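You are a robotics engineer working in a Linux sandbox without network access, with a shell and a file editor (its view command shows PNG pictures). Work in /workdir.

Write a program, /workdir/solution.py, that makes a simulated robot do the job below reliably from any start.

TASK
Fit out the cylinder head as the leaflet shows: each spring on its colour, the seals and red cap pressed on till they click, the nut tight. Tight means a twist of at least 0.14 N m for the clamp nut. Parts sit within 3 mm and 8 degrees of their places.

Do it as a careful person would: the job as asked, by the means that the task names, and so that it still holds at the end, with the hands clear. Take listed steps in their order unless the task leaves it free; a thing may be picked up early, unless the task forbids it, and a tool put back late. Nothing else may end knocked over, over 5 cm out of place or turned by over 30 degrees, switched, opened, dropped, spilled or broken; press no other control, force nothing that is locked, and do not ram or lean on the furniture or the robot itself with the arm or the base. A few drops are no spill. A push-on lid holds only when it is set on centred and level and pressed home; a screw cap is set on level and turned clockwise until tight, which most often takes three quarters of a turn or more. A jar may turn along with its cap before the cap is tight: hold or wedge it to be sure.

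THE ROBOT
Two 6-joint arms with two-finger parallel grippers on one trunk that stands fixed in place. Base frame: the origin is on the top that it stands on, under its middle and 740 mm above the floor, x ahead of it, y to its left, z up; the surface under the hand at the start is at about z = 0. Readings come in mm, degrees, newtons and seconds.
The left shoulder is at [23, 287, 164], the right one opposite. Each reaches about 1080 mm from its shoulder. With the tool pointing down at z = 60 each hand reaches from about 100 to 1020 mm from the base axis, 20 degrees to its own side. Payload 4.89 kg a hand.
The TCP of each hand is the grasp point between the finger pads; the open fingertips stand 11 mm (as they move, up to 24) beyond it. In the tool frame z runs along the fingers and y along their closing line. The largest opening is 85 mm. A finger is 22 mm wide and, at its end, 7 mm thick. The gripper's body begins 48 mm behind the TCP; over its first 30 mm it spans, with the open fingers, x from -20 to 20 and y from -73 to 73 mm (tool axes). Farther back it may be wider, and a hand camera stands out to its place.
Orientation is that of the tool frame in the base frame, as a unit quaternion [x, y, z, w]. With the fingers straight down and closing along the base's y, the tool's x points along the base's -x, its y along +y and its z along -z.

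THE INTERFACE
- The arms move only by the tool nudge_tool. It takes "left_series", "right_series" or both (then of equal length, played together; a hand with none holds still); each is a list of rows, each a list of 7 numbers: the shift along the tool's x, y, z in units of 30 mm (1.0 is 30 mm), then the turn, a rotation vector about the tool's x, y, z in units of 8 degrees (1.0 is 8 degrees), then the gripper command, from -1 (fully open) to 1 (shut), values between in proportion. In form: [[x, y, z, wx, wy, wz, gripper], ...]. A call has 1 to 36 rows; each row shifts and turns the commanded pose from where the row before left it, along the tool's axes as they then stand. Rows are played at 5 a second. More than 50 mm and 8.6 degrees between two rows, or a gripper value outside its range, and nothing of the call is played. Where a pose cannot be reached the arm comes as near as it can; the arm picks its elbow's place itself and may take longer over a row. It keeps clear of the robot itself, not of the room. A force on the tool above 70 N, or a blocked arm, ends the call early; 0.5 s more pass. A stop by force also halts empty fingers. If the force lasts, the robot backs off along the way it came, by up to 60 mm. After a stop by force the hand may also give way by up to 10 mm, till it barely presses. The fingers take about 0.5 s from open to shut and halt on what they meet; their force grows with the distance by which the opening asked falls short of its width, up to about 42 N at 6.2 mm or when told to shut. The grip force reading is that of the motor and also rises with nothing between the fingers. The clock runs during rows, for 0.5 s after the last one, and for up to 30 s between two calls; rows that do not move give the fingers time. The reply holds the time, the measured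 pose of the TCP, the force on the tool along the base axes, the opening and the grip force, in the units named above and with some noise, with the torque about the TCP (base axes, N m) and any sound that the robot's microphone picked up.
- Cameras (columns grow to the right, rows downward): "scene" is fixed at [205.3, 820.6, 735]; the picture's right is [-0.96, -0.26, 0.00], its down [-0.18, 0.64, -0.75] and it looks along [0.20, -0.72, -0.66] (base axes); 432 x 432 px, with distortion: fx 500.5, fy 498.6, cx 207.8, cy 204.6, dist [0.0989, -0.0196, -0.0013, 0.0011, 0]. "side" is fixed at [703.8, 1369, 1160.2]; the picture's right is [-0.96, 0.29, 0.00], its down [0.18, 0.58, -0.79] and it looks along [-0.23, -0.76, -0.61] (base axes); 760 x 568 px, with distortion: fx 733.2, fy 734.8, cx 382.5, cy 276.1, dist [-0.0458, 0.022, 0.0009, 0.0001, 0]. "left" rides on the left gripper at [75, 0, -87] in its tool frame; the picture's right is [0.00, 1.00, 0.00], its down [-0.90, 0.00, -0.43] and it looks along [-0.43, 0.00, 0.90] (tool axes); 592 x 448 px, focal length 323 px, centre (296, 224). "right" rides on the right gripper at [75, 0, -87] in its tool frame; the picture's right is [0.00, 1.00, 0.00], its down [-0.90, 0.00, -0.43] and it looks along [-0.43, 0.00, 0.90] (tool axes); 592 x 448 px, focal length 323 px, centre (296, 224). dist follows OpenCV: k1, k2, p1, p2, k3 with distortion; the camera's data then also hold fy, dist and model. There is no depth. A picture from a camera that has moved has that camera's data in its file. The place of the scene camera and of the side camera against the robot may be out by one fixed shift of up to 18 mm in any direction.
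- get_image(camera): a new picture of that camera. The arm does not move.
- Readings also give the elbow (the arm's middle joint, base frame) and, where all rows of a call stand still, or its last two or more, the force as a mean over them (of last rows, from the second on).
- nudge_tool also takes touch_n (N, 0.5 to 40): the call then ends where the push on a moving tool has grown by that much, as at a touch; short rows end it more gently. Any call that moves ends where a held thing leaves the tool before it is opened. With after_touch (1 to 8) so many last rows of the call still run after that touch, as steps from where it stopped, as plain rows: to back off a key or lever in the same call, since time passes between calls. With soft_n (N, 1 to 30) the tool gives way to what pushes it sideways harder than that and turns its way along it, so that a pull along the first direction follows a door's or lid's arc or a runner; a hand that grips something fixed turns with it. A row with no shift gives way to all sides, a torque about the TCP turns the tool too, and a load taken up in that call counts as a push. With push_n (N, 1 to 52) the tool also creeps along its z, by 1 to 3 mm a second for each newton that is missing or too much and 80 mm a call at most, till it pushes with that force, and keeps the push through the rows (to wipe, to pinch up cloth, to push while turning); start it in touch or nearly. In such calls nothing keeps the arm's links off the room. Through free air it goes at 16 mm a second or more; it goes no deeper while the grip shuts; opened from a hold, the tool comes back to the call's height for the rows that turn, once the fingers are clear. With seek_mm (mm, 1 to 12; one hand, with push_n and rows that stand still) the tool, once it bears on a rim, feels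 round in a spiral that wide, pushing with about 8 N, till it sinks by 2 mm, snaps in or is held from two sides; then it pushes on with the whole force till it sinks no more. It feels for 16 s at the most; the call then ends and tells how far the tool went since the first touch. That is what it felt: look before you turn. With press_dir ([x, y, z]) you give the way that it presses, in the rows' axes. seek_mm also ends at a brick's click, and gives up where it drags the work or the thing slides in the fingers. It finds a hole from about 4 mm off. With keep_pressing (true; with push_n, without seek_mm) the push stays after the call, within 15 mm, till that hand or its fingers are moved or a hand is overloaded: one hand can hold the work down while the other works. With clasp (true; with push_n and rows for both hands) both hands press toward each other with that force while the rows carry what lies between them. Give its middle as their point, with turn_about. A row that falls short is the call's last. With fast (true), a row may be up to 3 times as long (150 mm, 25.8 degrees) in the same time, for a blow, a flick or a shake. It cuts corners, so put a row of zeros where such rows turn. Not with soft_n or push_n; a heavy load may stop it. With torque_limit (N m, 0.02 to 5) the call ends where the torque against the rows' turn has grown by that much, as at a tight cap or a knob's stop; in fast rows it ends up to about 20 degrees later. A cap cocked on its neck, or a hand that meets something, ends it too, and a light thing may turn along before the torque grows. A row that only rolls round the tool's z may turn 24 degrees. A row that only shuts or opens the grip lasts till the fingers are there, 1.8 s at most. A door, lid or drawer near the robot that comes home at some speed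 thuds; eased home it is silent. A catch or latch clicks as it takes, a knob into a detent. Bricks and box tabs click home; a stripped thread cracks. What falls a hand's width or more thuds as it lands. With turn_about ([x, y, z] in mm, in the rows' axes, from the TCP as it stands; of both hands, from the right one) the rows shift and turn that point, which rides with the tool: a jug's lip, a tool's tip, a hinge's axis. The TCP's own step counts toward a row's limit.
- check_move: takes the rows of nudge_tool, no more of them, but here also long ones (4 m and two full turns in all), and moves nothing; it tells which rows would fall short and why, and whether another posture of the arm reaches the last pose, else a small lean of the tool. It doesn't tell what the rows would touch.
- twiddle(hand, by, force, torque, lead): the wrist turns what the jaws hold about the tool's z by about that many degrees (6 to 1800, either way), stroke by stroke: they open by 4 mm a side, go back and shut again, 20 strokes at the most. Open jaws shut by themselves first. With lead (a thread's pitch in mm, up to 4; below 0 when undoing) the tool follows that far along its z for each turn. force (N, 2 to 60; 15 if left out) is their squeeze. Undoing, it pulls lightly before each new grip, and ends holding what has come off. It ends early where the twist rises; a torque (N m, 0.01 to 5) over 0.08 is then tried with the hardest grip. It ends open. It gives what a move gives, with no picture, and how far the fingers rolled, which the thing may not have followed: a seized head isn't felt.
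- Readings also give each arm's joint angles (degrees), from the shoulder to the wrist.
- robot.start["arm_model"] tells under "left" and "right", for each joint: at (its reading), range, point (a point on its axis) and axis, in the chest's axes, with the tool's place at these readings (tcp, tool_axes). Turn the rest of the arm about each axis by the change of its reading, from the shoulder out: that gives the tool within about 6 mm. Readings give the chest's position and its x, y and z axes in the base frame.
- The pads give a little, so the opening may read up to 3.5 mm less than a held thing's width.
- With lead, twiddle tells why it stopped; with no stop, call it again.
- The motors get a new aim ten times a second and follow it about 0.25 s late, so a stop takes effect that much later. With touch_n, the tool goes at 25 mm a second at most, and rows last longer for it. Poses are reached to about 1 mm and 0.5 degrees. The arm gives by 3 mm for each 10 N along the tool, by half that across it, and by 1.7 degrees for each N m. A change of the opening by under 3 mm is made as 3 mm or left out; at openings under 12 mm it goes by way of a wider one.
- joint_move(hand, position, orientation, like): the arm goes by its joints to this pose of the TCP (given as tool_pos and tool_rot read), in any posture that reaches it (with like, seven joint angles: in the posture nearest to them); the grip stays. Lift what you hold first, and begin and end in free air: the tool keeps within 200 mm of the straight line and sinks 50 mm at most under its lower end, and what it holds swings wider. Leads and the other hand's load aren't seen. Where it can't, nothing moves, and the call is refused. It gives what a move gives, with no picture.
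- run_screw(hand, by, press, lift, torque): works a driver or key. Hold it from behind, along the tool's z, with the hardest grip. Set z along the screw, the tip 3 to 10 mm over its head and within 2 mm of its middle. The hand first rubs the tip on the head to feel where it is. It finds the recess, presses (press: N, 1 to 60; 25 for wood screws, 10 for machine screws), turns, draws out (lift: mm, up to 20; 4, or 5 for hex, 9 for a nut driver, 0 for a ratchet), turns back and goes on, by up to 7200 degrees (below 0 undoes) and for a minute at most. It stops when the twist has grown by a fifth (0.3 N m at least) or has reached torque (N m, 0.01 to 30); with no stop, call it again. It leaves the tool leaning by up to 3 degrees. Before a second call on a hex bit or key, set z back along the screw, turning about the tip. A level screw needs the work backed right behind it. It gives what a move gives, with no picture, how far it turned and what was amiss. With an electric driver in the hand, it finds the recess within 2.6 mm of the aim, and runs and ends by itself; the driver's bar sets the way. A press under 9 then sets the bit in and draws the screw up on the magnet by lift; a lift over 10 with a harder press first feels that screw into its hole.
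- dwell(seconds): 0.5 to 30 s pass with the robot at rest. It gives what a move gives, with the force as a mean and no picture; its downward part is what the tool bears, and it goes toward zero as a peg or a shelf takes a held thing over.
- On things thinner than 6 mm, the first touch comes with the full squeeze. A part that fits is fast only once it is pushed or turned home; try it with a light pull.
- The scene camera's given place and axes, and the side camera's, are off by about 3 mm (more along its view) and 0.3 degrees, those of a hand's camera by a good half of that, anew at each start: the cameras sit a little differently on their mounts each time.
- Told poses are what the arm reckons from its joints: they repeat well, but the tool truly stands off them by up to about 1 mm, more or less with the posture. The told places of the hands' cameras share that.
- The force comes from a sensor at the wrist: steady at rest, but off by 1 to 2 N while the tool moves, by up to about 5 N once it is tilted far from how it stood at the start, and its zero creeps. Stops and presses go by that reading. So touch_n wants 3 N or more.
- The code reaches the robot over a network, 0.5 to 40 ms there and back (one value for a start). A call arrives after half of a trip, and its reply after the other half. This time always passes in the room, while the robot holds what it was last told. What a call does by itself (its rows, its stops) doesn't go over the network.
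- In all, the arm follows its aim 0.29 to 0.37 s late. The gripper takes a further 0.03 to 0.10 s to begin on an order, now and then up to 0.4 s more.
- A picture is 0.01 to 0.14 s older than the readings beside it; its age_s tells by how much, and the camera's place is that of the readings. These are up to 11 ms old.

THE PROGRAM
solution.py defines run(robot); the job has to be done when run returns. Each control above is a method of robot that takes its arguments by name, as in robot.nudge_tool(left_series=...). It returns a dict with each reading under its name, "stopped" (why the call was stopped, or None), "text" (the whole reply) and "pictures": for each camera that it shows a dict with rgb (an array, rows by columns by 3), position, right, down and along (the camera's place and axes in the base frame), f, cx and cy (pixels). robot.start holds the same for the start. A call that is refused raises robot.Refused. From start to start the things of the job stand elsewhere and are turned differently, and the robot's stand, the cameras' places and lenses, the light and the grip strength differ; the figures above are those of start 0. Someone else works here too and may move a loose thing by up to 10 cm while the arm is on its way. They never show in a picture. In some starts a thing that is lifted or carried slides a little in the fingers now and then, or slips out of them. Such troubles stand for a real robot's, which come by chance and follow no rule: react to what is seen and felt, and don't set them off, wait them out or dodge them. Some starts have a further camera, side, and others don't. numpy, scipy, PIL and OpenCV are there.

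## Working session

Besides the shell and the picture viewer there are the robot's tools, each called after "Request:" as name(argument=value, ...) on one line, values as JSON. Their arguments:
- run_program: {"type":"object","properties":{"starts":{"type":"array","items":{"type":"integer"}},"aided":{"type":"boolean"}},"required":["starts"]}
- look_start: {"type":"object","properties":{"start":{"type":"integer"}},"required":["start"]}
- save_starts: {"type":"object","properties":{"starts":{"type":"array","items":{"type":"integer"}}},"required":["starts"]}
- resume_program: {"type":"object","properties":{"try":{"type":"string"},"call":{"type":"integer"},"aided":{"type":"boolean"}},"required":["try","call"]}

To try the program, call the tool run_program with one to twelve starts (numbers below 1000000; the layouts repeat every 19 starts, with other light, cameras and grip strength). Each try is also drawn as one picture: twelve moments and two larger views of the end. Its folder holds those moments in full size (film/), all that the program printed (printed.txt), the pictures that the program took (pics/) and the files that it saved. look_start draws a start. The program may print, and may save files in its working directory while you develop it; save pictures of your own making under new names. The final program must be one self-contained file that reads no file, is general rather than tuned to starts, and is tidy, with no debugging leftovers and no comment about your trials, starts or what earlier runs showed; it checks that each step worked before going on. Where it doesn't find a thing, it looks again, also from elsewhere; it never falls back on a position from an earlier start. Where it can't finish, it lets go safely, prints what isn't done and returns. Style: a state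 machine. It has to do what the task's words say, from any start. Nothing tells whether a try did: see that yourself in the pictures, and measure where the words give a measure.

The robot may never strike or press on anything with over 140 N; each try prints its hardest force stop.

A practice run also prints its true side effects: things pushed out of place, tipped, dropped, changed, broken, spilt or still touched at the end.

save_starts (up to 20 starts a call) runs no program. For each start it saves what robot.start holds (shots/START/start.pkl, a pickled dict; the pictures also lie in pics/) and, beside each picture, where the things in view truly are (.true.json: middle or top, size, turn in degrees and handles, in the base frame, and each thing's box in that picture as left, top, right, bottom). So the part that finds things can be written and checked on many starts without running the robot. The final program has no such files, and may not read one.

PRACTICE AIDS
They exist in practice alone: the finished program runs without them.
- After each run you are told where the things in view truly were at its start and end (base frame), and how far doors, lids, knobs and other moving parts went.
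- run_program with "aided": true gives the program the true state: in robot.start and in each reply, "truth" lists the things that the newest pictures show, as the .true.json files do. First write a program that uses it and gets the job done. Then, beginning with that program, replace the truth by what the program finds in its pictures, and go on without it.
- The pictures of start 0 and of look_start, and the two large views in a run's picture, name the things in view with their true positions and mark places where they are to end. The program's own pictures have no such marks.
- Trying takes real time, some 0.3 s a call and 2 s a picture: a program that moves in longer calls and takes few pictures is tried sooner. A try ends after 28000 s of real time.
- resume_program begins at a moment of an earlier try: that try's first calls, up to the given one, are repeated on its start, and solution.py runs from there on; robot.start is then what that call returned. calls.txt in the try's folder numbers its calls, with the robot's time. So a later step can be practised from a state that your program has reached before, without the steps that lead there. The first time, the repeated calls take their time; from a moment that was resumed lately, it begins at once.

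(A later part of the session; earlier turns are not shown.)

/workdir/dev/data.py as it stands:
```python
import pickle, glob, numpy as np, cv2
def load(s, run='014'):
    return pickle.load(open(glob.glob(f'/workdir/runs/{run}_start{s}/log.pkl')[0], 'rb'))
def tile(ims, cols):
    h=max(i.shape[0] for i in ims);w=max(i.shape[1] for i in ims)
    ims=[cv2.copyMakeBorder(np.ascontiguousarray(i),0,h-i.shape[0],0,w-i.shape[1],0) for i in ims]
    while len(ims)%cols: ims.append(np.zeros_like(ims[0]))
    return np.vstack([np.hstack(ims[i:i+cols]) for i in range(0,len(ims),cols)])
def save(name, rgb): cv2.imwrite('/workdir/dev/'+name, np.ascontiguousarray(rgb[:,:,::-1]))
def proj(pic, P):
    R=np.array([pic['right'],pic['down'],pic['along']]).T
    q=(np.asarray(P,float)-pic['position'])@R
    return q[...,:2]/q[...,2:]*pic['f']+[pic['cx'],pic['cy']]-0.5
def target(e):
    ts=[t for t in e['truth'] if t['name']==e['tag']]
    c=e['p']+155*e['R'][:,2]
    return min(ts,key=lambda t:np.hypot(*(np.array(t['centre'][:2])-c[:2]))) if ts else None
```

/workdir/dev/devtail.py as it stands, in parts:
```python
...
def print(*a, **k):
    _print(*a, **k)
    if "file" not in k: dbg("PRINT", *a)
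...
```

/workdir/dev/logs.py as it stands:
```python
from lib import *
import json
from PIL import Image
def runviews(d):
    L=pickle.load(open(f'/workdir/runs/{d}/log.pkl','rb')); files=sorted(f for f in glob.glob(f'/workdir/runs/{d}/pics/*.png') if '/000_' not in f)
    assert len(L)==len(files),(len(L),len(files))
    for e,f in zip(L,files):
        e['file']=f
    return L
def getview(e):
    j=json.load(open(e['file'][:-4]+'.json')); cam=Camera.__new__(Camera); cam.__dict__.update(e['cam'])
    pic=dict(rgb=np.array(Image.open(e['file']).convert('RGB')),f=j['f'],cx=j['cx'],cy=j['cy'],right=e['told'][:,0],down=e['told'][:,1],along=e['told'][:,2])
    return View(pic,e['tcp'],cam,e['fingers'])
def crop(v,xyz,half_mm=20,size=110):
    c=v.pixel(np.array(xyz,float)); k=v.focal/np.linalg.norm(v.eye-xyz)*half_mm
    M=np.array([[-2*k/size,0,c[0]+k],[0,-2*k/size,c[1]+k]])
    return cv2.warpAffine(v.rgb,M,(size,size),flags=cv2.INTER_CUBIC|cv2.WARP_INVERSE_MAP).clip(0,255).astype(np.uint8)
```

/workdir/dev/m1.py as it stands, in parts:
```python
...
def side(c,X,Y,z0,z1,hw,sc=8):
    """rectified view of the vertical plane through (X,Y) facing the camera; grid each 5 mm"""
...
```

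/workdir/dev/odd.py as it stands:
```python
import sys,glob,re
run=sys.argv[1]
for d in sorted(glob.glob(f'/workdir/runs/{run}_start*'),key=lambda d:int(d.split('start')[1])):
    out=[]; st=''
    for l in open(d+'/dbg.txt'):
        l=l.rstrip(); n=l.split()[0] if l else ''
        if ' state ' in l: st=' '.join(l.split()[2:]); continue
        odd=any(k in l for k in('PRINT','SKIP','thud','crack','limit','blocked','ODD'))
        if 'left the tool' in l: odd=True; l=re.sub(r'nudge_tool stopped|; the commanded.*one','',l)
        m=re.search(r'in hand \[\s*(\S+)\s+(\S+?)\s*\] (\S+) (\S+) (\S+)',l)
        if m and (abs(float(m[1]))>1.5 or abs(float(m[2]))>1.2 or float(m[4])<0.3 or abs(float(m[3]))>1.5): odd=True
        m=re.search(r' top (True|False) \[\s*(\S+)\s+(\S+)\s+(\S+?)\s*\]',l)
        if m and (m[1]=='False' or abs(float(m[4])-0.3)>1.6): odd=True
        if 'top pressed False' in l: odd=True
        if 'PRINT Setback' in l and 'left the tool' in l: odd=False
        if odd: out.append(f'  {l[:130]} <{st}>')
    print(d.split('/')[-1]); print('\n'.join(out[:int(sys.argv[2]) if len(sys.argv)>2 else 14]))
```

Request:
run_program(starts=[1,2,9,14,16,17,18], aided=true)

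```text
start 1: the program ran to its end; ended at 1224 s after 757 calls; force stops 0; side effects: none; picture: runs/025_start1/film.png
truly, at the start (base frame, mm): inlet spring middle [68.0, -87.0, 22.0], turned -49.0 degrees; valve retainer middle [186.0, -25.0, 6.0], turned 9.0 degrees; inlet spring middle [284.0, 328.0, 22.0], turned -132.0 degrees; valve retainer middle [316.0, 461.0, 6.0], turned -84.0 degrees; exhaust spring middle [243.0, 107.0, 22.0], turned -65.0 degrees; valve retainer middle [451.0, 320.0, 6.0], turned -35.0 degrees; exhaust spring middle [101.0, 177.0, 22.0], turned -11.0 degrees; valve retainer middle [292.0, 177.0, 6.0], turned -38.0 degrees; pencil injector middle [400.0, -240.0, 76.0], turned -90.0 degrees; injector clamp middle [528.0, -160.0, 5.0], turned -82.0 degrees; stem seal middle [463.0, -411.0, 8.0], turned 151.0 degrees; stem seal middle [409.0, -473.0, 8.0], turned 40.0 degrees; stem seal middle [290.0, -167.0, 8.0], turned -177.0 degrees; stem seal middle [293.0, -278.0, 8.0], turned 146.0 degrees; clamp nut middle [245.0, -434.0, 7.0], turned 45.0 degrees; injector cap middle [248.0, -391.0, 9.0], turned -176.0 degrees
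truly, at the end (base frame, mm): inlet spring middle [288.0, -16.0, 82.0], turned -106.0 degrees; valve retainer middle [352.0, -16.0, 104.0], turned 20.0 degrees; inlet spring middle [352.0, -16.0, 82.0], turned 127.0 degrees; valve retainer middle [352.0, -86.0, 104.0], turned -122.0 degrees; exhaust spring middle [352.0, -86.0, 82.0], turned -34.0 degrees; valve retainer middle [288.0, -85.0, 104.0], turned -33.0 degrees; exhaust spring middle [288.0, -85.0, 82.0], turned 40.0 degrees; valve retainer middle [288.0, -16.0, 104.0], turned -20.0 degrees; pencil injector middle [320.0, -50.0, 82.0], turned -91.0 degrees; injector clamp middle [290.0, -51.0, 115.0], turned -90.0 degrees; stem seal middle [288.0, -16.0, 77.0], turned 175.0 degrees; stem seal middle [352.0, -85.0, 77.0], turned 71.0 degrees; stem seal middle [352.0, -15.0, 77.0], turned 62.0 degrees; stem seal middle [288.0, -86.0, 77.0], turned 145.0 degrees; clamp nut middle [258.0, -51.0, 127.0], turned 78.0 degrees; injector cap middle [320.0, -50.0, 151.0], turned -162.0 degrees
Setback: stopped in row 12 (left hand): the held thing left the tool

start 2: the program ran to its end; ended at 1173 s after 703 calls; force stops 0; side effects: none; picture: runs/025_start2/film.png
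truly, at the start (base frame, mm): inlet spring middle [253.0, 203.0, 22.0], turned 101.0 degrees; valve retainer middle [345.0, 182.0, 6.0], turned -170.0 degrees; inlet spring middle [160.0, 8.0, 22.0], turned -176.0 degrees; valve retainer middle [281.0, 397.0, 6.0], turned -115.0 degrees; exhaust spring middle [324.0, 116.0, 22.0], turned 10.0 degrees; valve retainer middle [144.0, 76.0, 6.0], turned 137.0 degrees; exhaust spring middle [345.0, 274.0, 22.0], turned -31.0 degrees; valve retainer middle [139.0, 220.0, 6.0], turned -77.0 degrees; pencil injector middle [400.0, -240.0, 76.0], turned -90.0 degrees; injector clamp middle [440.0, -453.0, 5.0], turned -178.0 degrees; stem seal middle [253.0, -234.0, 8.0], turned 104.0 degrees; stem seal middle [290.0, -175.0, 8.0], turned -140.0 degrees; stem seal middle [567.0, -192.0, 8.0], turned 142.0 degrees; stem seal middle [275.0, -326.0, 8.0], turned -106.0 degrees; clamp nut middle [347.0, -288.0, 7.0], turned -88.0 degrees; injector cap middle [110.0, -168.0, 9.0], turned -158.0 degrees
truly, at the end (base frame, mm): inlet spring middle [288.0, -15.0, 82.0], turned 115.0 degrees; valve retainer middle [353.0, -85.0, 104.0], turned -151.0 degrees; inlet spring middle [352.0, -15.0, 82.0], turned -115.0 degrees; valve retainer middle [289.0, -15.0, 104.0], turned -146.0 degrees; exhaust spring middle [352.0, -85.0, 82.0], turned 45.0 degrees; valve retainer middle [352.0, -15.0, 104.0], turned -175.0 degrees; exhaust spring middle [288.0, -85.0, 82.0], turned -26.0 degrees; valve retainer middle [288.0, -85.0, 104.0], turned -34.0 degrees; pencil injector middle [320.0, -50.0, 82.0], turned -98.0 degrees; injector clamp middle [290.0, -50.0, 115.0], turned -90.0 degrees; stem seal middle [288.0, -15.0, 77.0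], turned 88.0 degrees; stem seal middle [352.0, -15.0, 77.0], turned 105.0 degrees; stem seal middle [288.0, -85.0, 77.0], turned 128.0 degrees; stem seal middle [352.0, -85.0, 77.0], turned -97.0 degrees; clamp nut middle [258.0, -50.0, 127.0], turned -103.0 degrees; injector cap middle [320.0, -50.0, 152.0], turned 151.0 degrees

start 9: the program ran to its end; ended at 1249 s after 908 calls; force stops 0; side effects: none; picture: runs/025_start9/film.png
truly, at the start (base frame, mm): inlet spring middle [488.0, -231.0, 22.0], turned -22.0 degrees; valve retainer middle [533.0, 254.0, 6.0], turned 125.0 degrees; inlet spring middle [280.0, 65.0, 22.0], turned -7.0 degrees; valve retainer middle [514.0, -161.0, 6.0], turned -105.0 degrees; exhaust spring middle [238.0, 192.0, 22.0], turned 21.0 degrees; valve retainer middle [328.0, 136.0, 6.0], turned 30.0 degrees; exhaust spring middle [210.0, 308.0, 22.0], turned -115.0 degrees; valve retainer middle [467.0, 170.0, 6.0], turned 114.0 degrees; pencil injector middle [450.0, -290.0, 76.0], turned -90.0 degrees; injector clamp middle [519.0, -2.0, 5.0], turned -22.0 degrees; stem seal middle [297.0, -439.0, 8.0], turned 36.0 degrees; stem seal middle [509.0, -308.0, 8.0], turned -86.0 degrees; stem seal middle [194.0, -175.0, 8.0], turned -180.0 degrees; stem seal middle [545.0, -330.0, 8.0], turned -80.0 degrees; clamp nut middle [480.0, -390.0, 7.0], turned -141.0 degrees; injector cap middle [223.0, -83.0, 9.0], turned 51.0 degrees
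truly, at the end (base frame, mm): inlet spring middle [402.0, -65.0, 82.0], turned -30.0 degrees; valve retainer middle [338.0, -136.0, 104.0], turned 135.0 degrees; inlet spring middle [338.0, -65.0, 82.0], turned 33.0 degrees; valve retainer middle [338.0, -65.0, 104.0], turned -130.0 degrees; exhaust spring middle [402.0, -136.0, 82.0], turned 45.0 degrees; valve retainer middle [402.0, -65.0, 104.0], turned 60.0 degrees; exhaust spring middle [338.0, -136.0, 82.0], turned -123.0 degrees; valve retainer middle [402.0, -136.0, 104.0], turned 130.0 degrees; pencil injector middle [370.0, -100.0, 82.0], turned -84.0 degrees; injector clamp middle [340.0, -100.0, 115.0], turned -91.0 degrees; stem seal middle [338.0, -135.0, 77.0], turned 67.0 degrees; stem seal middle [338.0, -65.0, 77.0], turned -75.0 degrees; stem seal middle [402.0, -65.0, 77.0], turned 146.0 degrees; stem seal middle [402.0, -135.0, 77.0], turned -99.0 degrees; clamp nut middle [308.0, -100.0, 127.0], turned -162.0 degrees; injector cap middle [370.0, -100.0, 151.0], turned 32.0 degrees
Setback: the fingers did not close on the yellow spring
Setback: stopped in row 5 (left hand): the held thing left the tool
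Setback: stopped in row 7 (left hand): the held thing left the tool

start 14: the program ran to its end; ended at 1208 s after 777 calls; force stops 0; side effects: none; picture: runs/025_start14/film.png
truly, at the start (base frame, mm): inlet spring middle [454.0, -233.0, 22.0], turned 88.0 degrees; valve retainer middle [403.0, 284.0, 6.0], turned -82.0 degrees; inlet spring middle [175.0, 59.0, 22.0], turned 105.0 degrees; valve retainer middle [226.0, 214.0, 6.0], turned 19.0 degrees; exhaust spring middle [499.0, 166.0, 22.0], turned 110.0 degrees; valve retainer middle [326.0, 169.0, 6.0], turned 111.0 degrees; exhaust spring middle [316.0, 404.0, 22.0], turned -137.0 degrees; valve retainer middle [92.0, 79.0, 6.0], turned -3.0 degrees; pencil injector middle [400.0, -290.0, 76.0], turned -90.0 degrees; injector clamp middle [501.0, -342.0, 5.0], turned -132.0 degrees; stem seal middle [264.0, -235.0, 8.0], turned -148.0 degrees; stem seal middle [371.0, -465.0, 8.0], turned -96.0 degrees; stem seal middle [251.0, -336.0, 8.0], turned -23.0 degrees; stem seal middle [379.0, -361.0, 8.0], turned 2.0 degrees; clamp nut middle [323.0, -275.0, 7.0], turned 105.0 degrees; injector cap middle [303.0, -472.0, 9.0], turned 93.0 degrees
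truly, at the end (base frame, mm): inlet spring middle [352.0, -65.0, 82.0], turned 84.0 degrees; valve retainer middle [288.0, -135.0, 104.0], turned -175.0 degrees; inlet spring middle [288.0, -65.0, 82.0], turned 156.0 degrees; valve retainer middle [288.0, -65.0, 104.0], turned 43.0 degrees; exhaust spring middle [288.0, -135.0, 82.0], turned 127.0 degrees; valve retainer middle [352.0, -135.0, 104.0], turned 135.0 degrees; exhaust spring middle [352.0, -135.0, 82.0], turned -163.0 degrees; valve retainer middle [352.0, -65.0, 104.0], turned 54.0 degrees; pencil injector middle [320.0, -100.0, 82.0], turned -83.0 degrees; injector clamp middle [290.0, -100.0, 115.0], turned -90.0 degrees; stem seal middle [288.0, -135.0, 77.0], turned 138.0 degrees; stem seal middle [352.0, -65.0, 77.0], turned -58.0 degrees; stem seal middle [352.0, -135.0, 77.0], turned 0.0 degrees; stem seal middle [288.0, -65.0, 77.0], turned -25.0 degrees; clamp nut middle [258.0, -100.0, 127.0], turned 141.0 degrees; injector cap middle [320.0, -100.0, 151.0], turned 141.0 degrees
Setback: stopped in row 6 (left hand): the held thing left the tool
Setback: the fingers did not close on the retainer

start 16: the program ran to its end; ended at 1164 s after 709 calls; force stops 0; side effects: none; picture: runs/025_start16/film.png
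truly, at the start (base frame, mm): inlet spring middle [375.0, 339.0, 22.0], turned -53.0 degrees; valve retainer middle [251.0, 193.0, 6.0], turned 49.0 degrees; inlet spring middle [267.0, 259.0, 22.0], turned 142.0 degrees; valve retainer middle [169.0, 121.0, 6.0], turned -166.0 degrees; exhaust spring middle [152.0, 226.0, 22.0], turned -60.0 degrees; valve retainer middle [227.0, 79.0, 6.0], turned -41.0 degrees; exhaust spring middle [445.0, 228.0, 22.0], turned 114.0 degrees; valve retainer middle [542.0, 164.0, 6.0], turned 83.0 degrees; pencil injector middle [450.0, -190.0, 76.0], turned -90.0 degrees; injector clamp middle [196.0, -406.0, 5.0], turned 106.0 degrees; stem seal middle [502.0, -107.0, 8.0], turned -28.0 degrees; stem seal middle [215.0, -61.0, 8.0], turned 110.0 degrees; stem seal middle [560.0, -150.0, 8.0], turned 87.0 degrees; stem seal middle [215.0, -251.0, 8.0], turned -170.0 degrees; clamp nut middle [418.0, -144.0, 7.0], turned 91.0 degrees; injector cap middle [439.0, -294.0, 9.0], turned 71.0 degrees
truly, at the end (base frame, mm): inlet spring middle [402.0, 34.0, 82.0], turned -68.0 degrees; valve retainer middle [402.0, 34.0, 104.0], turned 72.0 degrees; inlet spring middle [338.0, 34.0, 82.0], turned 142.0 degrees; valve retainer middle [338.0, 34.0, 104.0], turned -123.0 degrees; exhaust spring middle [338.0, -36.0, 82.0], turned -53.0 degrees; valve retainer middle [402.0, -36.0, 104.0], turned -3.0 degrees; exhaust spring middle [402.0, -36.0, 82.0], turned 117.0 degrees; valve retainer middle [338.0, -36.0, 104.0], turned 91.0 degrees; pencil injector middle [370.0, -1.0, 82.0], turned -97.0 degrees; injector clamp middle [339.0, 0.0, 115.0], turned -90.0 degrees; stem seal middle [402.0, -36.0, 77.0], turned -39.0 degrees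; stem seal middle [402.0, 34.0, 77.0], turned 75.0 degrees; stem seal middle [338.0, -36.0, 77.0], turned 104.0 degrees; stem seal middle [338.0, 34.0, 77.0], turned -179.0 degrees; clamp nut middle [308.0, -1.0, 127.0], turned -43.0 degrees; injector cap middle [370.0, 0.0, 152.0], turned 68.0 degrees

start 17: the program ran to its end; ended at 1235 s after 888 calls; force stops 0; side effects: none; picture: runs/025_start17/film.png
truly, at the start (base frame, mm): inlet spring middle [356.0, 138.0, 22.0], turned -65.0 degrees; valve retainer middle [191.0, 298.0, 6.0], turned -67.0 degrees; inlet spring middle [257.0, 295.0, 22.0], turned -151.0 degrees; valve retainer middle [227.0, 435.0, 6.0], turned -24.0 degrees; exhaust spring middle [72.0, 292.0, 22.0], turned -148.0 degrees; valve retainer middle [295.0, 363.0, 6.0], turned 161.0 degrees; exhaust spring middle [328.0, 257.0, 22.0], turned -122.0 degrees; valve retainer middle [230.0, 151.0, 6.0], turned -26.0 degrees; pencil injector middle [350.0, -190.0, 76.0], turned -90.0 degrees; injector clamp middle [532.0, -190.0, 5.0], turned -142.0 degrees; stem seal middle [133.0, -107.0, 8.0], turned 158.0 degrees; stem seal middle [314.0, -336.0, 8.0], turned -173.0 degrees; stem seal middle [270.0, -209.0, 8.0], turned 163.0 degrees; stem seal middle [438.0, -93.0, 8.0], turned 136.0 degrees; clamp nut middle [88.0, -39.0, 7.0], turned 135.0 degrees; injector cap middle [426.0, -360.0, 9.0], turned 142.0 degrees
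truly, at the end (base frame, mm): inlet spring middle [302.0, 35.0, 82.0], turned 15.0 degrees; valve retainer middle [302.0, 35.0, 104.0], turned -46.0 degrees; inlet spring middle [238.0, 35.0, 82.0], turned 165.0 degrees; valve retainer middle [301.0, -36.0, 104.0], turned -58.0 degrees; exhaust spring middle [238.0, -35.0, 82.0], turned -135.0 degrees; valve retainer middle [238.0, -35.0, 104.0], turned 126.0 degrees; exhaust spring middle [301.0, -36.0, 82.0], turned -110.0 degrees; valve retainer middle [237.0, 34.0, 104.0], turned 50.0 degrees; pencil injector middle [270.0, 0.0, 82.0], turned -112.0 degrees; injector clamp middle [240.0, 0.0, 115.0], turned -90.0 degrees; stem seal middle [238.0, -35.0, 77.0], turned -160.0 degrees; stem seal middle [302.0, -35.0, 77.0], turned 146.0 degrees; stem seal middle [302.0, 35.0, 77.0], turned 106.0 degrees; clamp nut middle [208.0, 0.0, 127.0], turned 20.0 degrees; injector cap middle [270.0, 0.0, 151.0], turned 155.0 degrees; parts carton middle [620.0, -660.0, 35.0], turned -85.0 degrees

start 18: the program ran to its end; ended at 646 s after 727 calls; force stops 0; side effects: none; picture: runs/025_start18/film.png
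truly, at the start (base frame, mm): inlet spring middle [172.0, 142.0, 22.0], turned -38.0 degrees; valve retainer middle [252.0, -131.0, 6.0], turned -48.0 degrees; inlet spring middle [297.0, 168.0, 22.0], turned -137.0 degrees; valve retainer middle [309.0, 341.0, 6.0], turned -69.0 degrees; valve retainer middle [295.0, 223.0, 6.0], turned 0.0 degrees; exhaust spring middle [229.0, 270.0, 22.0], turned 6.0 degrees; valve retainer middle [58.0, 142.0, 6.0], turned -148.0 degrees; pencil injector middle [250.0, -190.0, 76.0], turned -90.0 degrees; injector clamp middle [340.0, -255.0, 5.0], turned 103.0 degrees; stem seal middle [295.0, -455.0, 8.0], turned 151.0 degrees; stem seal middle [303.0, -115.0, 8.0], turned -26.0 degrees; stem seal middle [313.0, -187.0, 8.0], turned -32.0 degrees; clamp nut middle [308.0, -37.0, 7.0], turned -179.0 degrees; injector cap middle [129.0, -219.0, 9.0], turned -178.0 degrees; leaflet middle [492.0, 168.0, 133.0], turned -99.0 degrees
truly, at the end (base frame, mm): inlet spring middle [201.0, 35.0, 82.0], turned 34.0 degrees; valve retainer middle [252.0, -131.0, 6.0], turned -48.0 degrees; inlet spring middle [138.0, 35.0, 82.0], turned -89.0 degrees; valve retainer middle [309.0, 341.0, 6.0], turned -69.0 degrees; valve retainer middle [295.0, 223.0, 6.0], turned 0.0 degrees; exhaust spring middle [202.0, -35.0, 82.0], turned -22.0 degrees; pencil injector middle [250.0, -190.0, 76.0], turned -90.0 degrees; injector clamp middle [340.0, -255.0, 5.0], turned 103.0 degrees; stem seal middle [202.0, -35.0, 77.0], turned -1.0 degrees; stem seal middle [138.0, -35.0, 77.0], turned -177.0 degrees; stem seal middle [202.0, 35.0, 77.0], turned -34.0 degrees; stem seal middle [138.0, 35.0, 77.0], turned -95.0 degrees; clamp nut middle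 [308.0, -37.0, 7.0], turned -179.0 degrees; injector cap middle [129.0, -219.0, 9.0], turned -178.0 degrees; parts carton middle [520.0, -660.0, 35.0], turned -85.0 degrees; parts carton middle [510.0, 680.0, 35.0], turned -93.0 degrees
Setback: stopped in row 7 (left hand): the arm was blocked (arm near the robot's body)
Setback: the left arm fell short of its goal
Setback: the left arm fell short of its goal
Setback: the left arm fell short of its goal
Setback: the left arm fell short of its goal
Setback: the left arm fell short of its goal
Setback: the left arm fell short of its goal
Setback: the left arm fell short of its goal
Setback: the left arm fell short of its goal
Setback: the left arm fell short of its goal
Setback: the left arm fell short of its goal
Setback: the left arm fell short of its goal
Not done: yellow spring
Not done: retainer
Not done: retainer
Not done: retainer
Not done: retainer
Not done: injector
Not done: clamp
Not done: nut
Not done: cap
```

```bash
cd /workdir; python dev/odd.py 025 6; grep -n -B14 -A12 "was blocked" runs/025_start18/dbg.txt | cut -c1-260 | head -60
```

```text
025_start1
  209    stopped:  in row 12 (left hand): the held thing left the tool [363.2, 133.7, 172.6] [430.2, -519.5, 340.0] <carry blue spring>
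  209    heard: thud <carry blue spring>
025_start2

025_start9
  515 PRINT Setback: the fingers did not close on the yellow spring <pick yellow spring>
  680    stopped:  in row 5 (left hand): the held thing left the tool [532.3, 253.4, 74.7] [430.2, -519.9, 339.6] <pick retainer>
  703    stopped:  in row 7 (left hand): the held thing left the tool [528.8, 270.7, 90.6] [430.2, -519.9, 339.6] <pick retainer>
025_start14
  507    stopped:  in row 6 (left hand): the held thing left the tool [402.6, 284.1, 88.1] [431.2, -519.9, 339.7] <pick retainer>
  525 PRINT Setback: the fingers did not close on the retainer <pick retainer>
025_start16

025_start17

025_start18
  516    stopped: nudge_tool stopped in row 7 (left hand): the arm was blocked (arm near the robot's body); the commanded pose is no <inspect yellow spring>
  516 PRINT Setback: stopped in row 7 (left hand): the arm was blocked (arm near the robot's body) <inspect yellow spring>
  527 PRINT Setback: the left arm fell short of its goal <inspect yellow spring>
  545 PRINT Setback: the left arm fell short of its goal <inspect yellow spring>
  563 PRINT Setback: the left arm fell short of its goal <inspect yellow spring>
  583 PRINT Setback: the left arm fell short of its goal <inspect yellow spring>
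138-480 recognised 0 [ 359.91  438.66 -269.97] 0.83
139-481 plan [ 359.78  438.76 -269.97] 0 Grasp(at=array([359.78, 438.76,  45.53,  30.03,   0.  ]), width=31, opening=45.0, swing=None)
140-481 state pick yellow spring
141-495 gripped [ 0.02  0.04 -0.13] 31.3 42.1 [-0.3  0.2 -0.2]
142-496 state carry yellow spring
143-499 head [169.72  -0.16   0.19] 0.87
144-499 state insert yellow spring
145-507 felt [ 0.72 -0.25  0.  ] [-0.2  0.3  1.2]
146-509 state fasten yellow spring
147-509 state check_seat yellow spring
148-513 top True [ 0.47 -0.85  0.04] 20.8
149-514 state choose yellow spring
150-514 state inspect yellow spring
151-515 plan [-60.85 139.96 144.04] 0 Grasp(at=array([-60.85, 139.96,  45.53, 279.04,   0.  ]), width=31, opening=45.0, swing=None)
152:516    stopped: nudge_tool stopped in row 7 (left hand): the arm was blocked (arm near the robot's body); the commanded pose is now the measured one [68.9, 12.6, 169.3] [430.6, -520.2, 339.7]
153:516 PRINT Setback: stopped in row 7 (left hand): the arm was blocked (arm near the robot's body)
154-516 state recover yellow spring
155-518 state choose yellow spring
156-518 state inspect yellow spring
157-526 plan [-60.85 139.96 144.04] 0 Grasp(at=array([-60.85, 139.96,  45.53, 219.04,   0.  ]), width=31, opening=45.0, swing=None)
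158-527 PRINT Setback: the left arm fell short of its goal
159-527 state recover yellow spring
160-529 state choose yellow spring
161-529 state inspect yellow spring
162-544 plan [-60.85 139.96 144.04] 0 Grasp(at=array([-60.85, 139.96,  45.53, 384.04,   0.  ]), width=31, opening=45.0, swing=None)
163-545 PRINT Setback: the left arm fell short of its goal
164-545 state recover yellow spring
165-547 state choose yellow spring
```

View /workdir/runs/025_start18/film.png

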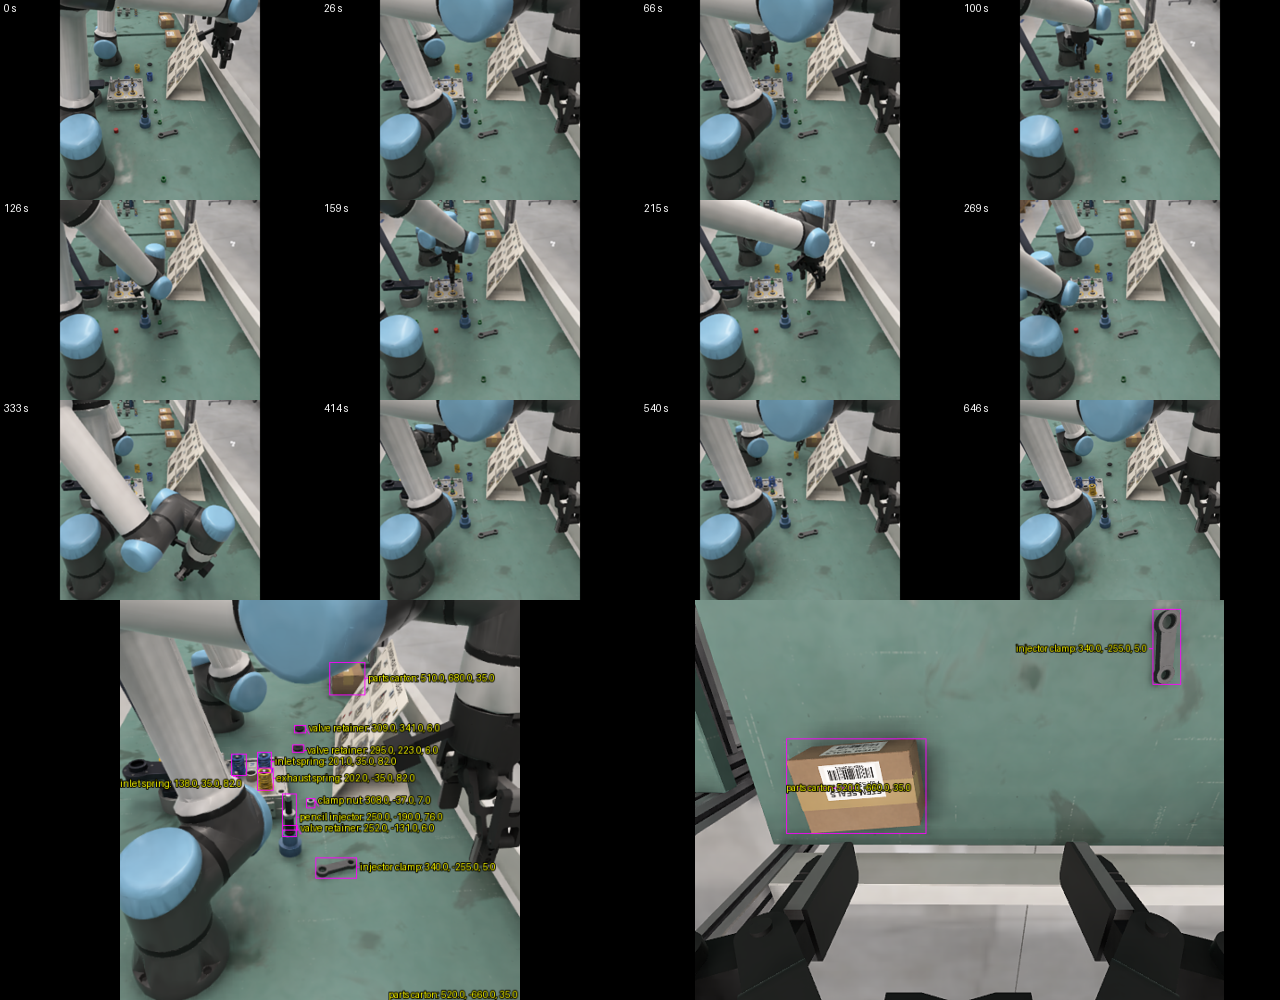

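```bash
cd /workdir/dev; ls ../shots/18/pics ../start0/pics; cat > t1.py <<'E'
from logs import *
from data import tile, save
L=runviews('025_start18')
ims=[getview(L[i]).rgb.astype(np.uint8) for i in (2,6,9,10)]
print([(L[i]['tcp'].round()) for i in (2,6,9,10)])
for s in range(19):
    f=glob.glob(f'/workdir/shots/{s}/pics/*side.png')
    if f and len(ims)<6: ims.append(cv2.resize(np.array(Image.open(f[0]).convert('RGB')),(592,448))); print(s)
save('v.png',tile(ims,2))
E
python t1.py; grep -v "state\|stopped" ../runs/025_start18/dbg.txt | tail -32 | cut -c1-150 | head -14
```

```text
../shots/18/pics:
000_left.json
000_left.png
000_left.true.json
000_right.json
000_right.png
000_right.true.json
000_scene.json
000_scene.png
000_scene.true.json
000_side.json
000_side.png
000_side.true.json

../start0/pics:
000_left.json
000_left.png
000_right.json
000_right.png
000_scene.json
000_scene.png
000_side.json
000_side.png
[array([ 269., -130.,  340.]), array([270., 131., 340.]), array([201.,  32., 340.]), array([141.,  32., 340.])]
0
1
515 plan [-60.85 139.96 144.04] 0 Grasp(at=array([-60.85, 139.96,  45.53, 279.04,   0.  ]), width=31, opening=45.0, swing=None)
526 plan [-60.85 139.96 144.04] 0 Grasp(at=array([-60.85, 139.96,  45.53, 219.04,   0.  ]), width=31, opening=45.0, swing=None)
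527 PRINT Setback: the left arm fell short of its goal
544 plan [-60.85 139.96 144.04] 0 Grasp(at=array([-60.85, 139.96,  45.53, 384.04,   0.  ]), width=31, opening=45.0, swing=None)
545 PRINT Setback: the left arm fell short of its goal
562 plan [-60.85 139.96 144.04] 0 Grasp(at=array([-60.85, 139.96,  45.53, 384.04,   0.  ]), width=31, opening=45.0, swing=None)
563 PRINT Setback: the left arm fell short of its goal
582 plan [-60.85 139.96 144.04] 0 Grasp(at=array([-60.85, 139.96,  45.53, 399.04,   0.  ]), width=31, opening=45.0, swing=None)
583 PRINT Setback: the left arm fell short of its goal
602 plan [-60.85 139.96 144.04] 0 Grasp(at=array([-60.85, 139.96,  45.53, 399.04,   0.  ]), width=31, opening=45.0, swing=None)
603 PRINT Setback: the left arm fell short of its goal
622 plan [-60.85 139.96 144.04] 0 Grasp(at=array([-60.85, 139.96,  45.53, 399.04,   0.  ]), width=31, opening=45.0, swing=None)
623 PRINT Setback: the left arm fell short of its goal
642 plan [-60.85 139.96 144.04] 0 Grasp(at=array([-60.85, 139.96,  45.53, 399.04,   0.  ]), width=31, opening=45.0, swing=None)
```

View /workdir/dev/v.png

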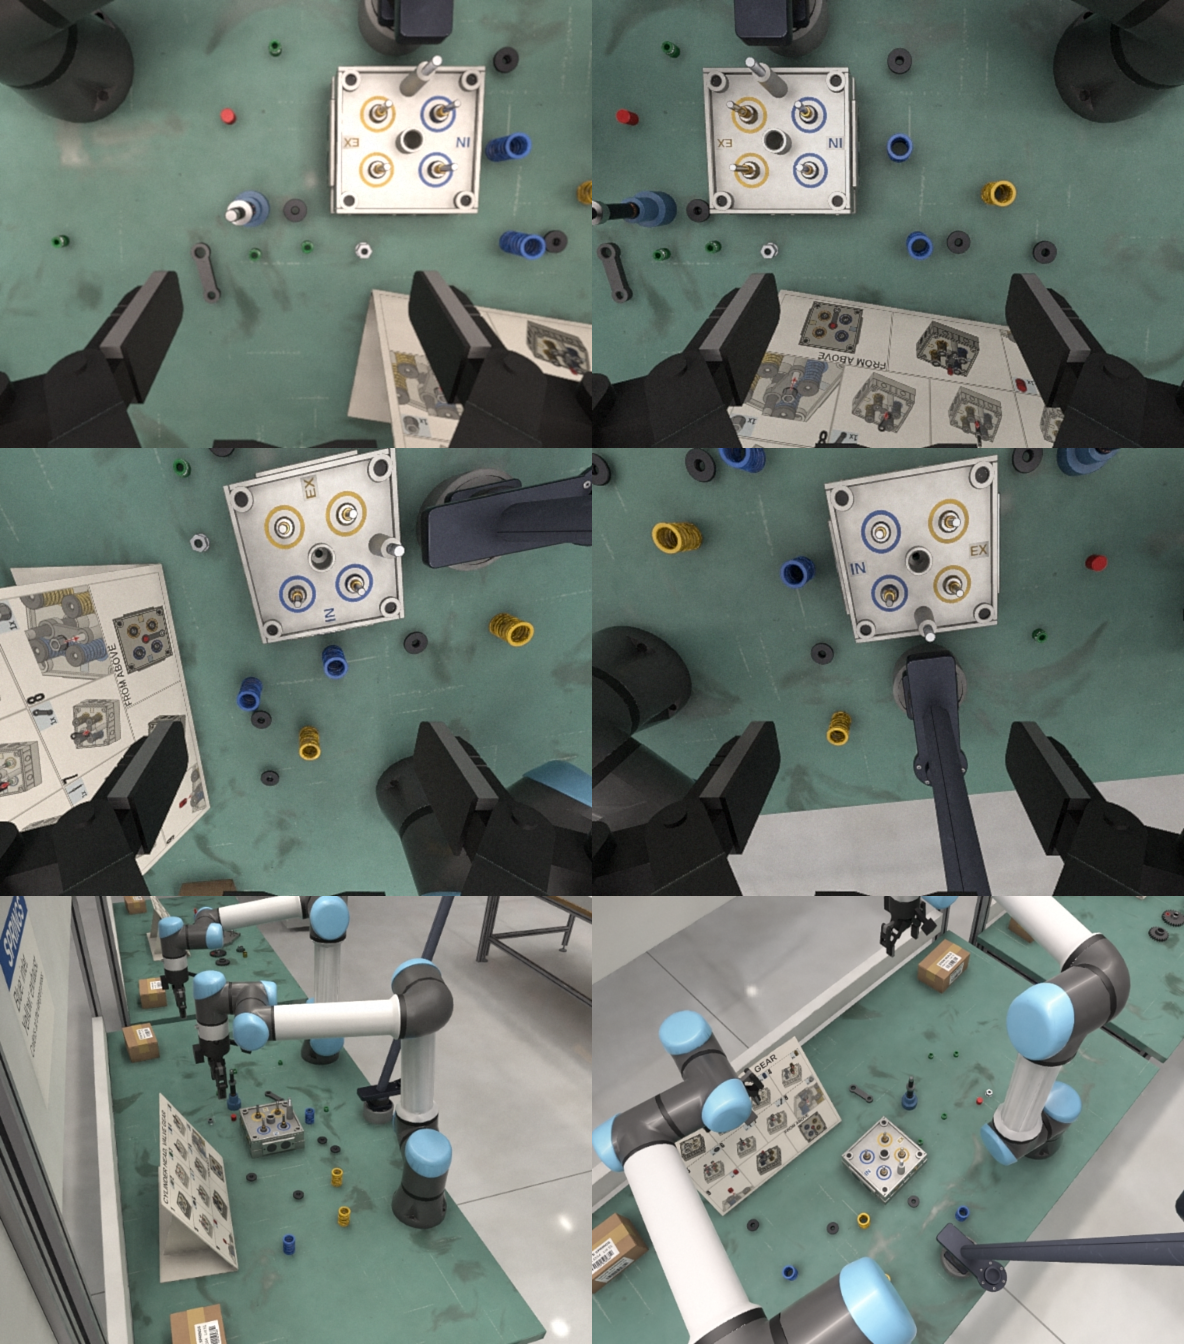

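```bash
cd /workdir && wc -l src/*.py && cat src/a_geom.py src/b_model.py
```

```text
   73 src/a_geom.py
  102 src/b_model.py
  359 src/c_see.py
  150 src/d_hand.py
  133 src/e_bench.py
  184 src/f_plan.py
  452 src/g_job.py
 1453 total
import copy
import itertools
from collections import namedtuple
from functools import cached_property

import cv2
import numpy as np
from scipy.ndimage import gaussian_filter1d
from scipy.optimize import least_squares
from scipy.spatial.transform import Rotation

# ---------------------------------------------------------------- geometry

DOWN = np.diag([-1.0, 1.0, -1.0])
UP = np.array([0.0, 0.0, 1.0])


def wrap(angle, period=360.0):
    return (angle + period / 2) % period - period / 2


def unit(angle):
    return np.stack([np.cos(np.radians(angle)), np.sin(np.radians(angle))], -1)


def bearing(v):
    return float(np.degrees(np.arctan2(v[1], v[0])))


def turned(xy, angle):
    c, s = unit(angle)
    return np.asarray(xy, float) @ np.array([[c, s], [-s, c]])


def distance(a, b):
    return float(np.hypot(a[0] - b[0], a[1] - b[1]))


def on_level(xy, z):
    xy = np.asarray(xy, float)
    return np.concatenate([xy, np.broadcast_to(z, xy.shape[:-1])[..., None]], -1)


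def placed(local, place):
    """Points given in a thing's own axes, for the thing at place = (x, y, yaw)."""
    return place[:2] + turned(local, place[2])


def pose(xy, z, yaw, pitch=0.0):
    """A hand pose. At yaw 0 the camera looks ahead; pitch swings the fingers that way."""
    return np.array([xy[0], xy[1], z, yaw, pitch], float)


def axes(at):
    return Rotation.from_euler("ZY", [at[3], -at[4]], degrees=True).as_matrix() @ DOWN


def raised(at, dz):
    return at + [0, 0, dz, 0, 0]


def at_height(at, z):
    return np.r_[at[:2], z, at[3:]]


def backed(at, length):
    return at - np.r_[length * axes(at)[:, 2], 0, 0]


def line(a, b, step, turn=7.5):
    b = np.r_[b[:3], a[3] + wrap(b[3] - a[3]), b[4]]
    n = int(np.ceil(max(1, np.linalg.norm((b - a)[:3]) / step, np.hypot(*(b - a)[3:]) / turn)))
    return list(np.linspace(a, b, n + 1)[1:])

# ---------------------------------------------------------------- the parts

# A circular edge of a flat face; side is 1 where the face lies inside it, -1 for a hole.
Rim = namedtuple("Rim", "x y z radius side")
# A round piece of a part, standing at x along the part from height low to height high.
Drum = namedtuple("Drum", "radius low high paint bore x flats", defaults=(0, 0, False))
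# The fingers close on a part at the height pinch_z, where it has this width; rests are its stable tilts.
Kind = namedtuple("Kind", "name colour height width pinch_z rests drums top_rims")

UPRIGHT, LYING, INVERTED = 0, 90, 180

# Paints as red, green and blue, in multiples of the mat's.
GREEN, RED, BLUE, YELLOW = (0.55, 1.1, 0.68), (2.1, 0.38, 0.48), (0.55, 0.6, 1.3), (1.8, 1.15, 0.4)
STEEL, IRON, BLACK, DARK = (2.0, 1.6, 1.75), (0.85, 0.65, 0.73), (0.55, 0.43, 0.5), (0.25, 0.25, 0.25)
ORANGE, DULL_RED, DECK = (2.4, 1.2, 0.7), (1.2, 0.22, 0.28), (1.9, 1.5, 1.65)

SPRING_RIMS = [Rim(0, 0, 44, 15.7, 1), Rim(0, 0, 44, 11.5, -1)]
BLUE_SPRING = Kind("blue spring", "blue", 44, 31, 27, (UPRIGHT, LYING),
                   [Drum(15.6, 0, 44, BLUE, 11.5)], SPRING_RIMS)
YELLOW_SPRING = Kind("yellow spring", "yellow", 44, 31, 27, (UPRIGHT, LYING),
                     [Drum(15.6, 0, 44, YELLOW, 11.5)], SPRING_RIMS)
SEAL = Kind("seal", "green", 15, 17, 7.5, (UPRIGHT, LYING + 4, INVERTED),
            [Drum(8.3, 0, 8.7, GREEN, 6.3), Drum(7, 8.7, 10, DARK), Drum(7.5, 11, 13, STEEL),
             Drum(7.1, 10, 15, GREEN, 4.6)], [Rim(0, 0, 15, 4.6, -1)])
RETAINER = Kind("retainer", "grey", 11, 31.5, 8, (UPRIGHT, LYING, INVERTED),
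                [Drum(15.3, 6, 11, IRON, 5.9), Drum(15.8, 6.2, 10.8, DARK), Drum(10.4, 0, 6, IRON, 5.9), Drum(11, 0.2, 6, DARK)],
                [Rim(0, 0, 11, 16.1, 1), Rim(0, 0, 11, 5.9, -1)])
INJECTOR = Kind("injector", "grey", 144, 14, 113, (LYING - 3,),
                [Drum(2.7, 0, 18, STEEL), Drum(9, 18, 91, BLACK), Drum(9.1, 47, 50.5, ORANGE),
                 Drum(13, 91, 100, STEEL), Drum(7, 100, 132, BLACK), Drum(5.5, 132, 144, STEEL)],
                [Rim(0, 0, 144, 5.5, 1)])
CLAMP = Kind("clamp", "grey", 10, 17.5, 7.5, (UPRIGHT,),
             [Drum(13, 0, 10, IRON, 8.25, 31), Drum(11.3, 0, 10, IRON, 6.25, -31)]
             + [Drum(8.5, 0, 10, IRON, 0, x) for x in range(-15, 16, 6)],
             [Rim(31, 0, 10, 8.25, -1), Rim(-31, 0, 10, 6.25, -1)])
NUT = Kind("nut", "grey", 13, 17, 8.5, (UPRIGHT, LYING + 8, INVERTED),
           [Drum(10.5, 0, 2, STEEL, 5.1), Drum(9.2, 2, 13, STEEL, 5.1, flats=True)], [Rim(0, 0, 13, 5.1, -1)])
CAP = Kind("cap", "red", 17, 18, 9, (UPRIGHT, LYING, INVERTED),
           [Drum(9, 0, 17, RED, 0), Drum(9.05, 12.8, 13.3, DULL_RED), Drum(8.9, -0.1, 0, RED, 6.3)],
           [Rim(0, 0, 17, 8.7, 1)])
HOLDER = Kind("holder", "pale blue", 48, 48, 0, (UPRIGHT,), [Drum(24, 0, 20, BLUE), Drum(16, 20, 48, BLUE)], [])
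KINDS = [SEAL, BLUE_SPRING, YELLOW_SPRING, RETAINER, INJECTOR, CLAMP, NUT, CAP, HOLDER]
HOLDER_FLOOR_Z = 4


def drum_circles(kind):
    """For each drum of a part, points on its two end circles, in the part's own axes."""
    circle = unit(np.arange(0, 360, 20))
    return np.array([np.vstack([on_level((drum.x, 0) + drum.radius * circle, z) for z in (drum.low, drum.high)])
                     for drum in kind.drums])


class Part(namedtuple("Part", "kind place tilt level quality", defaults=(UPRIGHT, 0.0, 1.0))):
    """A part at rest on the given level: place holds the x, y of its middle and its yaw."""

    @property
    def lying(self):
        return self.tilt not in (UPRIGHT, INVERTED)

    @cached_property
    def axes(self):
        return Rotation.from_euler("ZY", [self.place[2], self.tilt], degrees=True).as_matrix()

    @cached_property
    def foot(self):
        lowest = (drum_circles(self.kind) @ self.axes[2]).min()
        return np.r_[self.place[:2] - self.axes[:2, 2] * self.kind.height / 2, self.level - lowest]

    @property
    def middle(self):
        return self.points(UP * self.kind.height / 2)

    def points(self, own):
        return self.foot + np.asarray(own, float) @ self.axes.T


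# The cylinder head, in its own axes: the stud lies behind the injector bore, the blue rings left.
DECK_Z, DECK_HALF_SIZE, DECK_RIM_Z = 60.5, 76, 65
BLUE_VALVES = [(32, 35), (-32, 35)]
YELLOW_VALVES = [(32, -35), (-32, -35)]
VALVES = BLUE_VALVES + YELLOW_VALVES
BOLT_HOLES = [Rim(x, y, 68.7, 7.1, -1) for x in (-68, 68) for y in (-68, 68)]
HEAD_RIMS = BOLT_HOLES + [Rim(x, y, DECK_Z, 20.7, 1) for x, y in VALVES]
HEAD_HALF_SIZE = np.array([83, 89])
STUD = (-62, 0)
# What stands on the deck of the bare head, as upright cylinders: x, y, radius, top.
HEAD_POSTS = ([(*valve, 8.5, 106) for valve in VALVES] + [(hole.x, hole.y, 11, 69) for hole in BOLT_HOLES]
              + [(0, 0, 13, 81), (*STUD, 9, 136)])
INJECTOR_SEAT_Z = 10

# The heights of a part's foot where it meets its guide, where it comes to rest by itself, and where
# it is home; straddle is the opening at which the fingertips bear on its top.
Step = namedtuple("Step", "kind spot entry_z rest_z home_z straddle")
STEPS = ([Step(SEAL, valve, 106, 70.3, 69, None) for valve in VALVES]
         + [Step(BLUE_SPRING, valve, 106, 60, 60, 21) for valve in BLUE_VALVES]
         + [Step(YELLOW_SPRING, valve, 106, 60, 60, 21) for valve in YELLOW_VALVES]
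         + [Step(RETAINER, valve, 106, 98, 98, 16) for valve in VALVES]
         + [Step(INJECTOR, (0, 0), 81, INJECTOR_SEAT_Z, INJECTOR_SEAT_Z, 0),
            Step(CLAMP, (-31, 0), 154, 110, 110, 0),
            Step(NUT, STUD, 136, 129, 120, 13),
            Step(CAP, (0, 0), 154, 143.3, 142, 0)])
```

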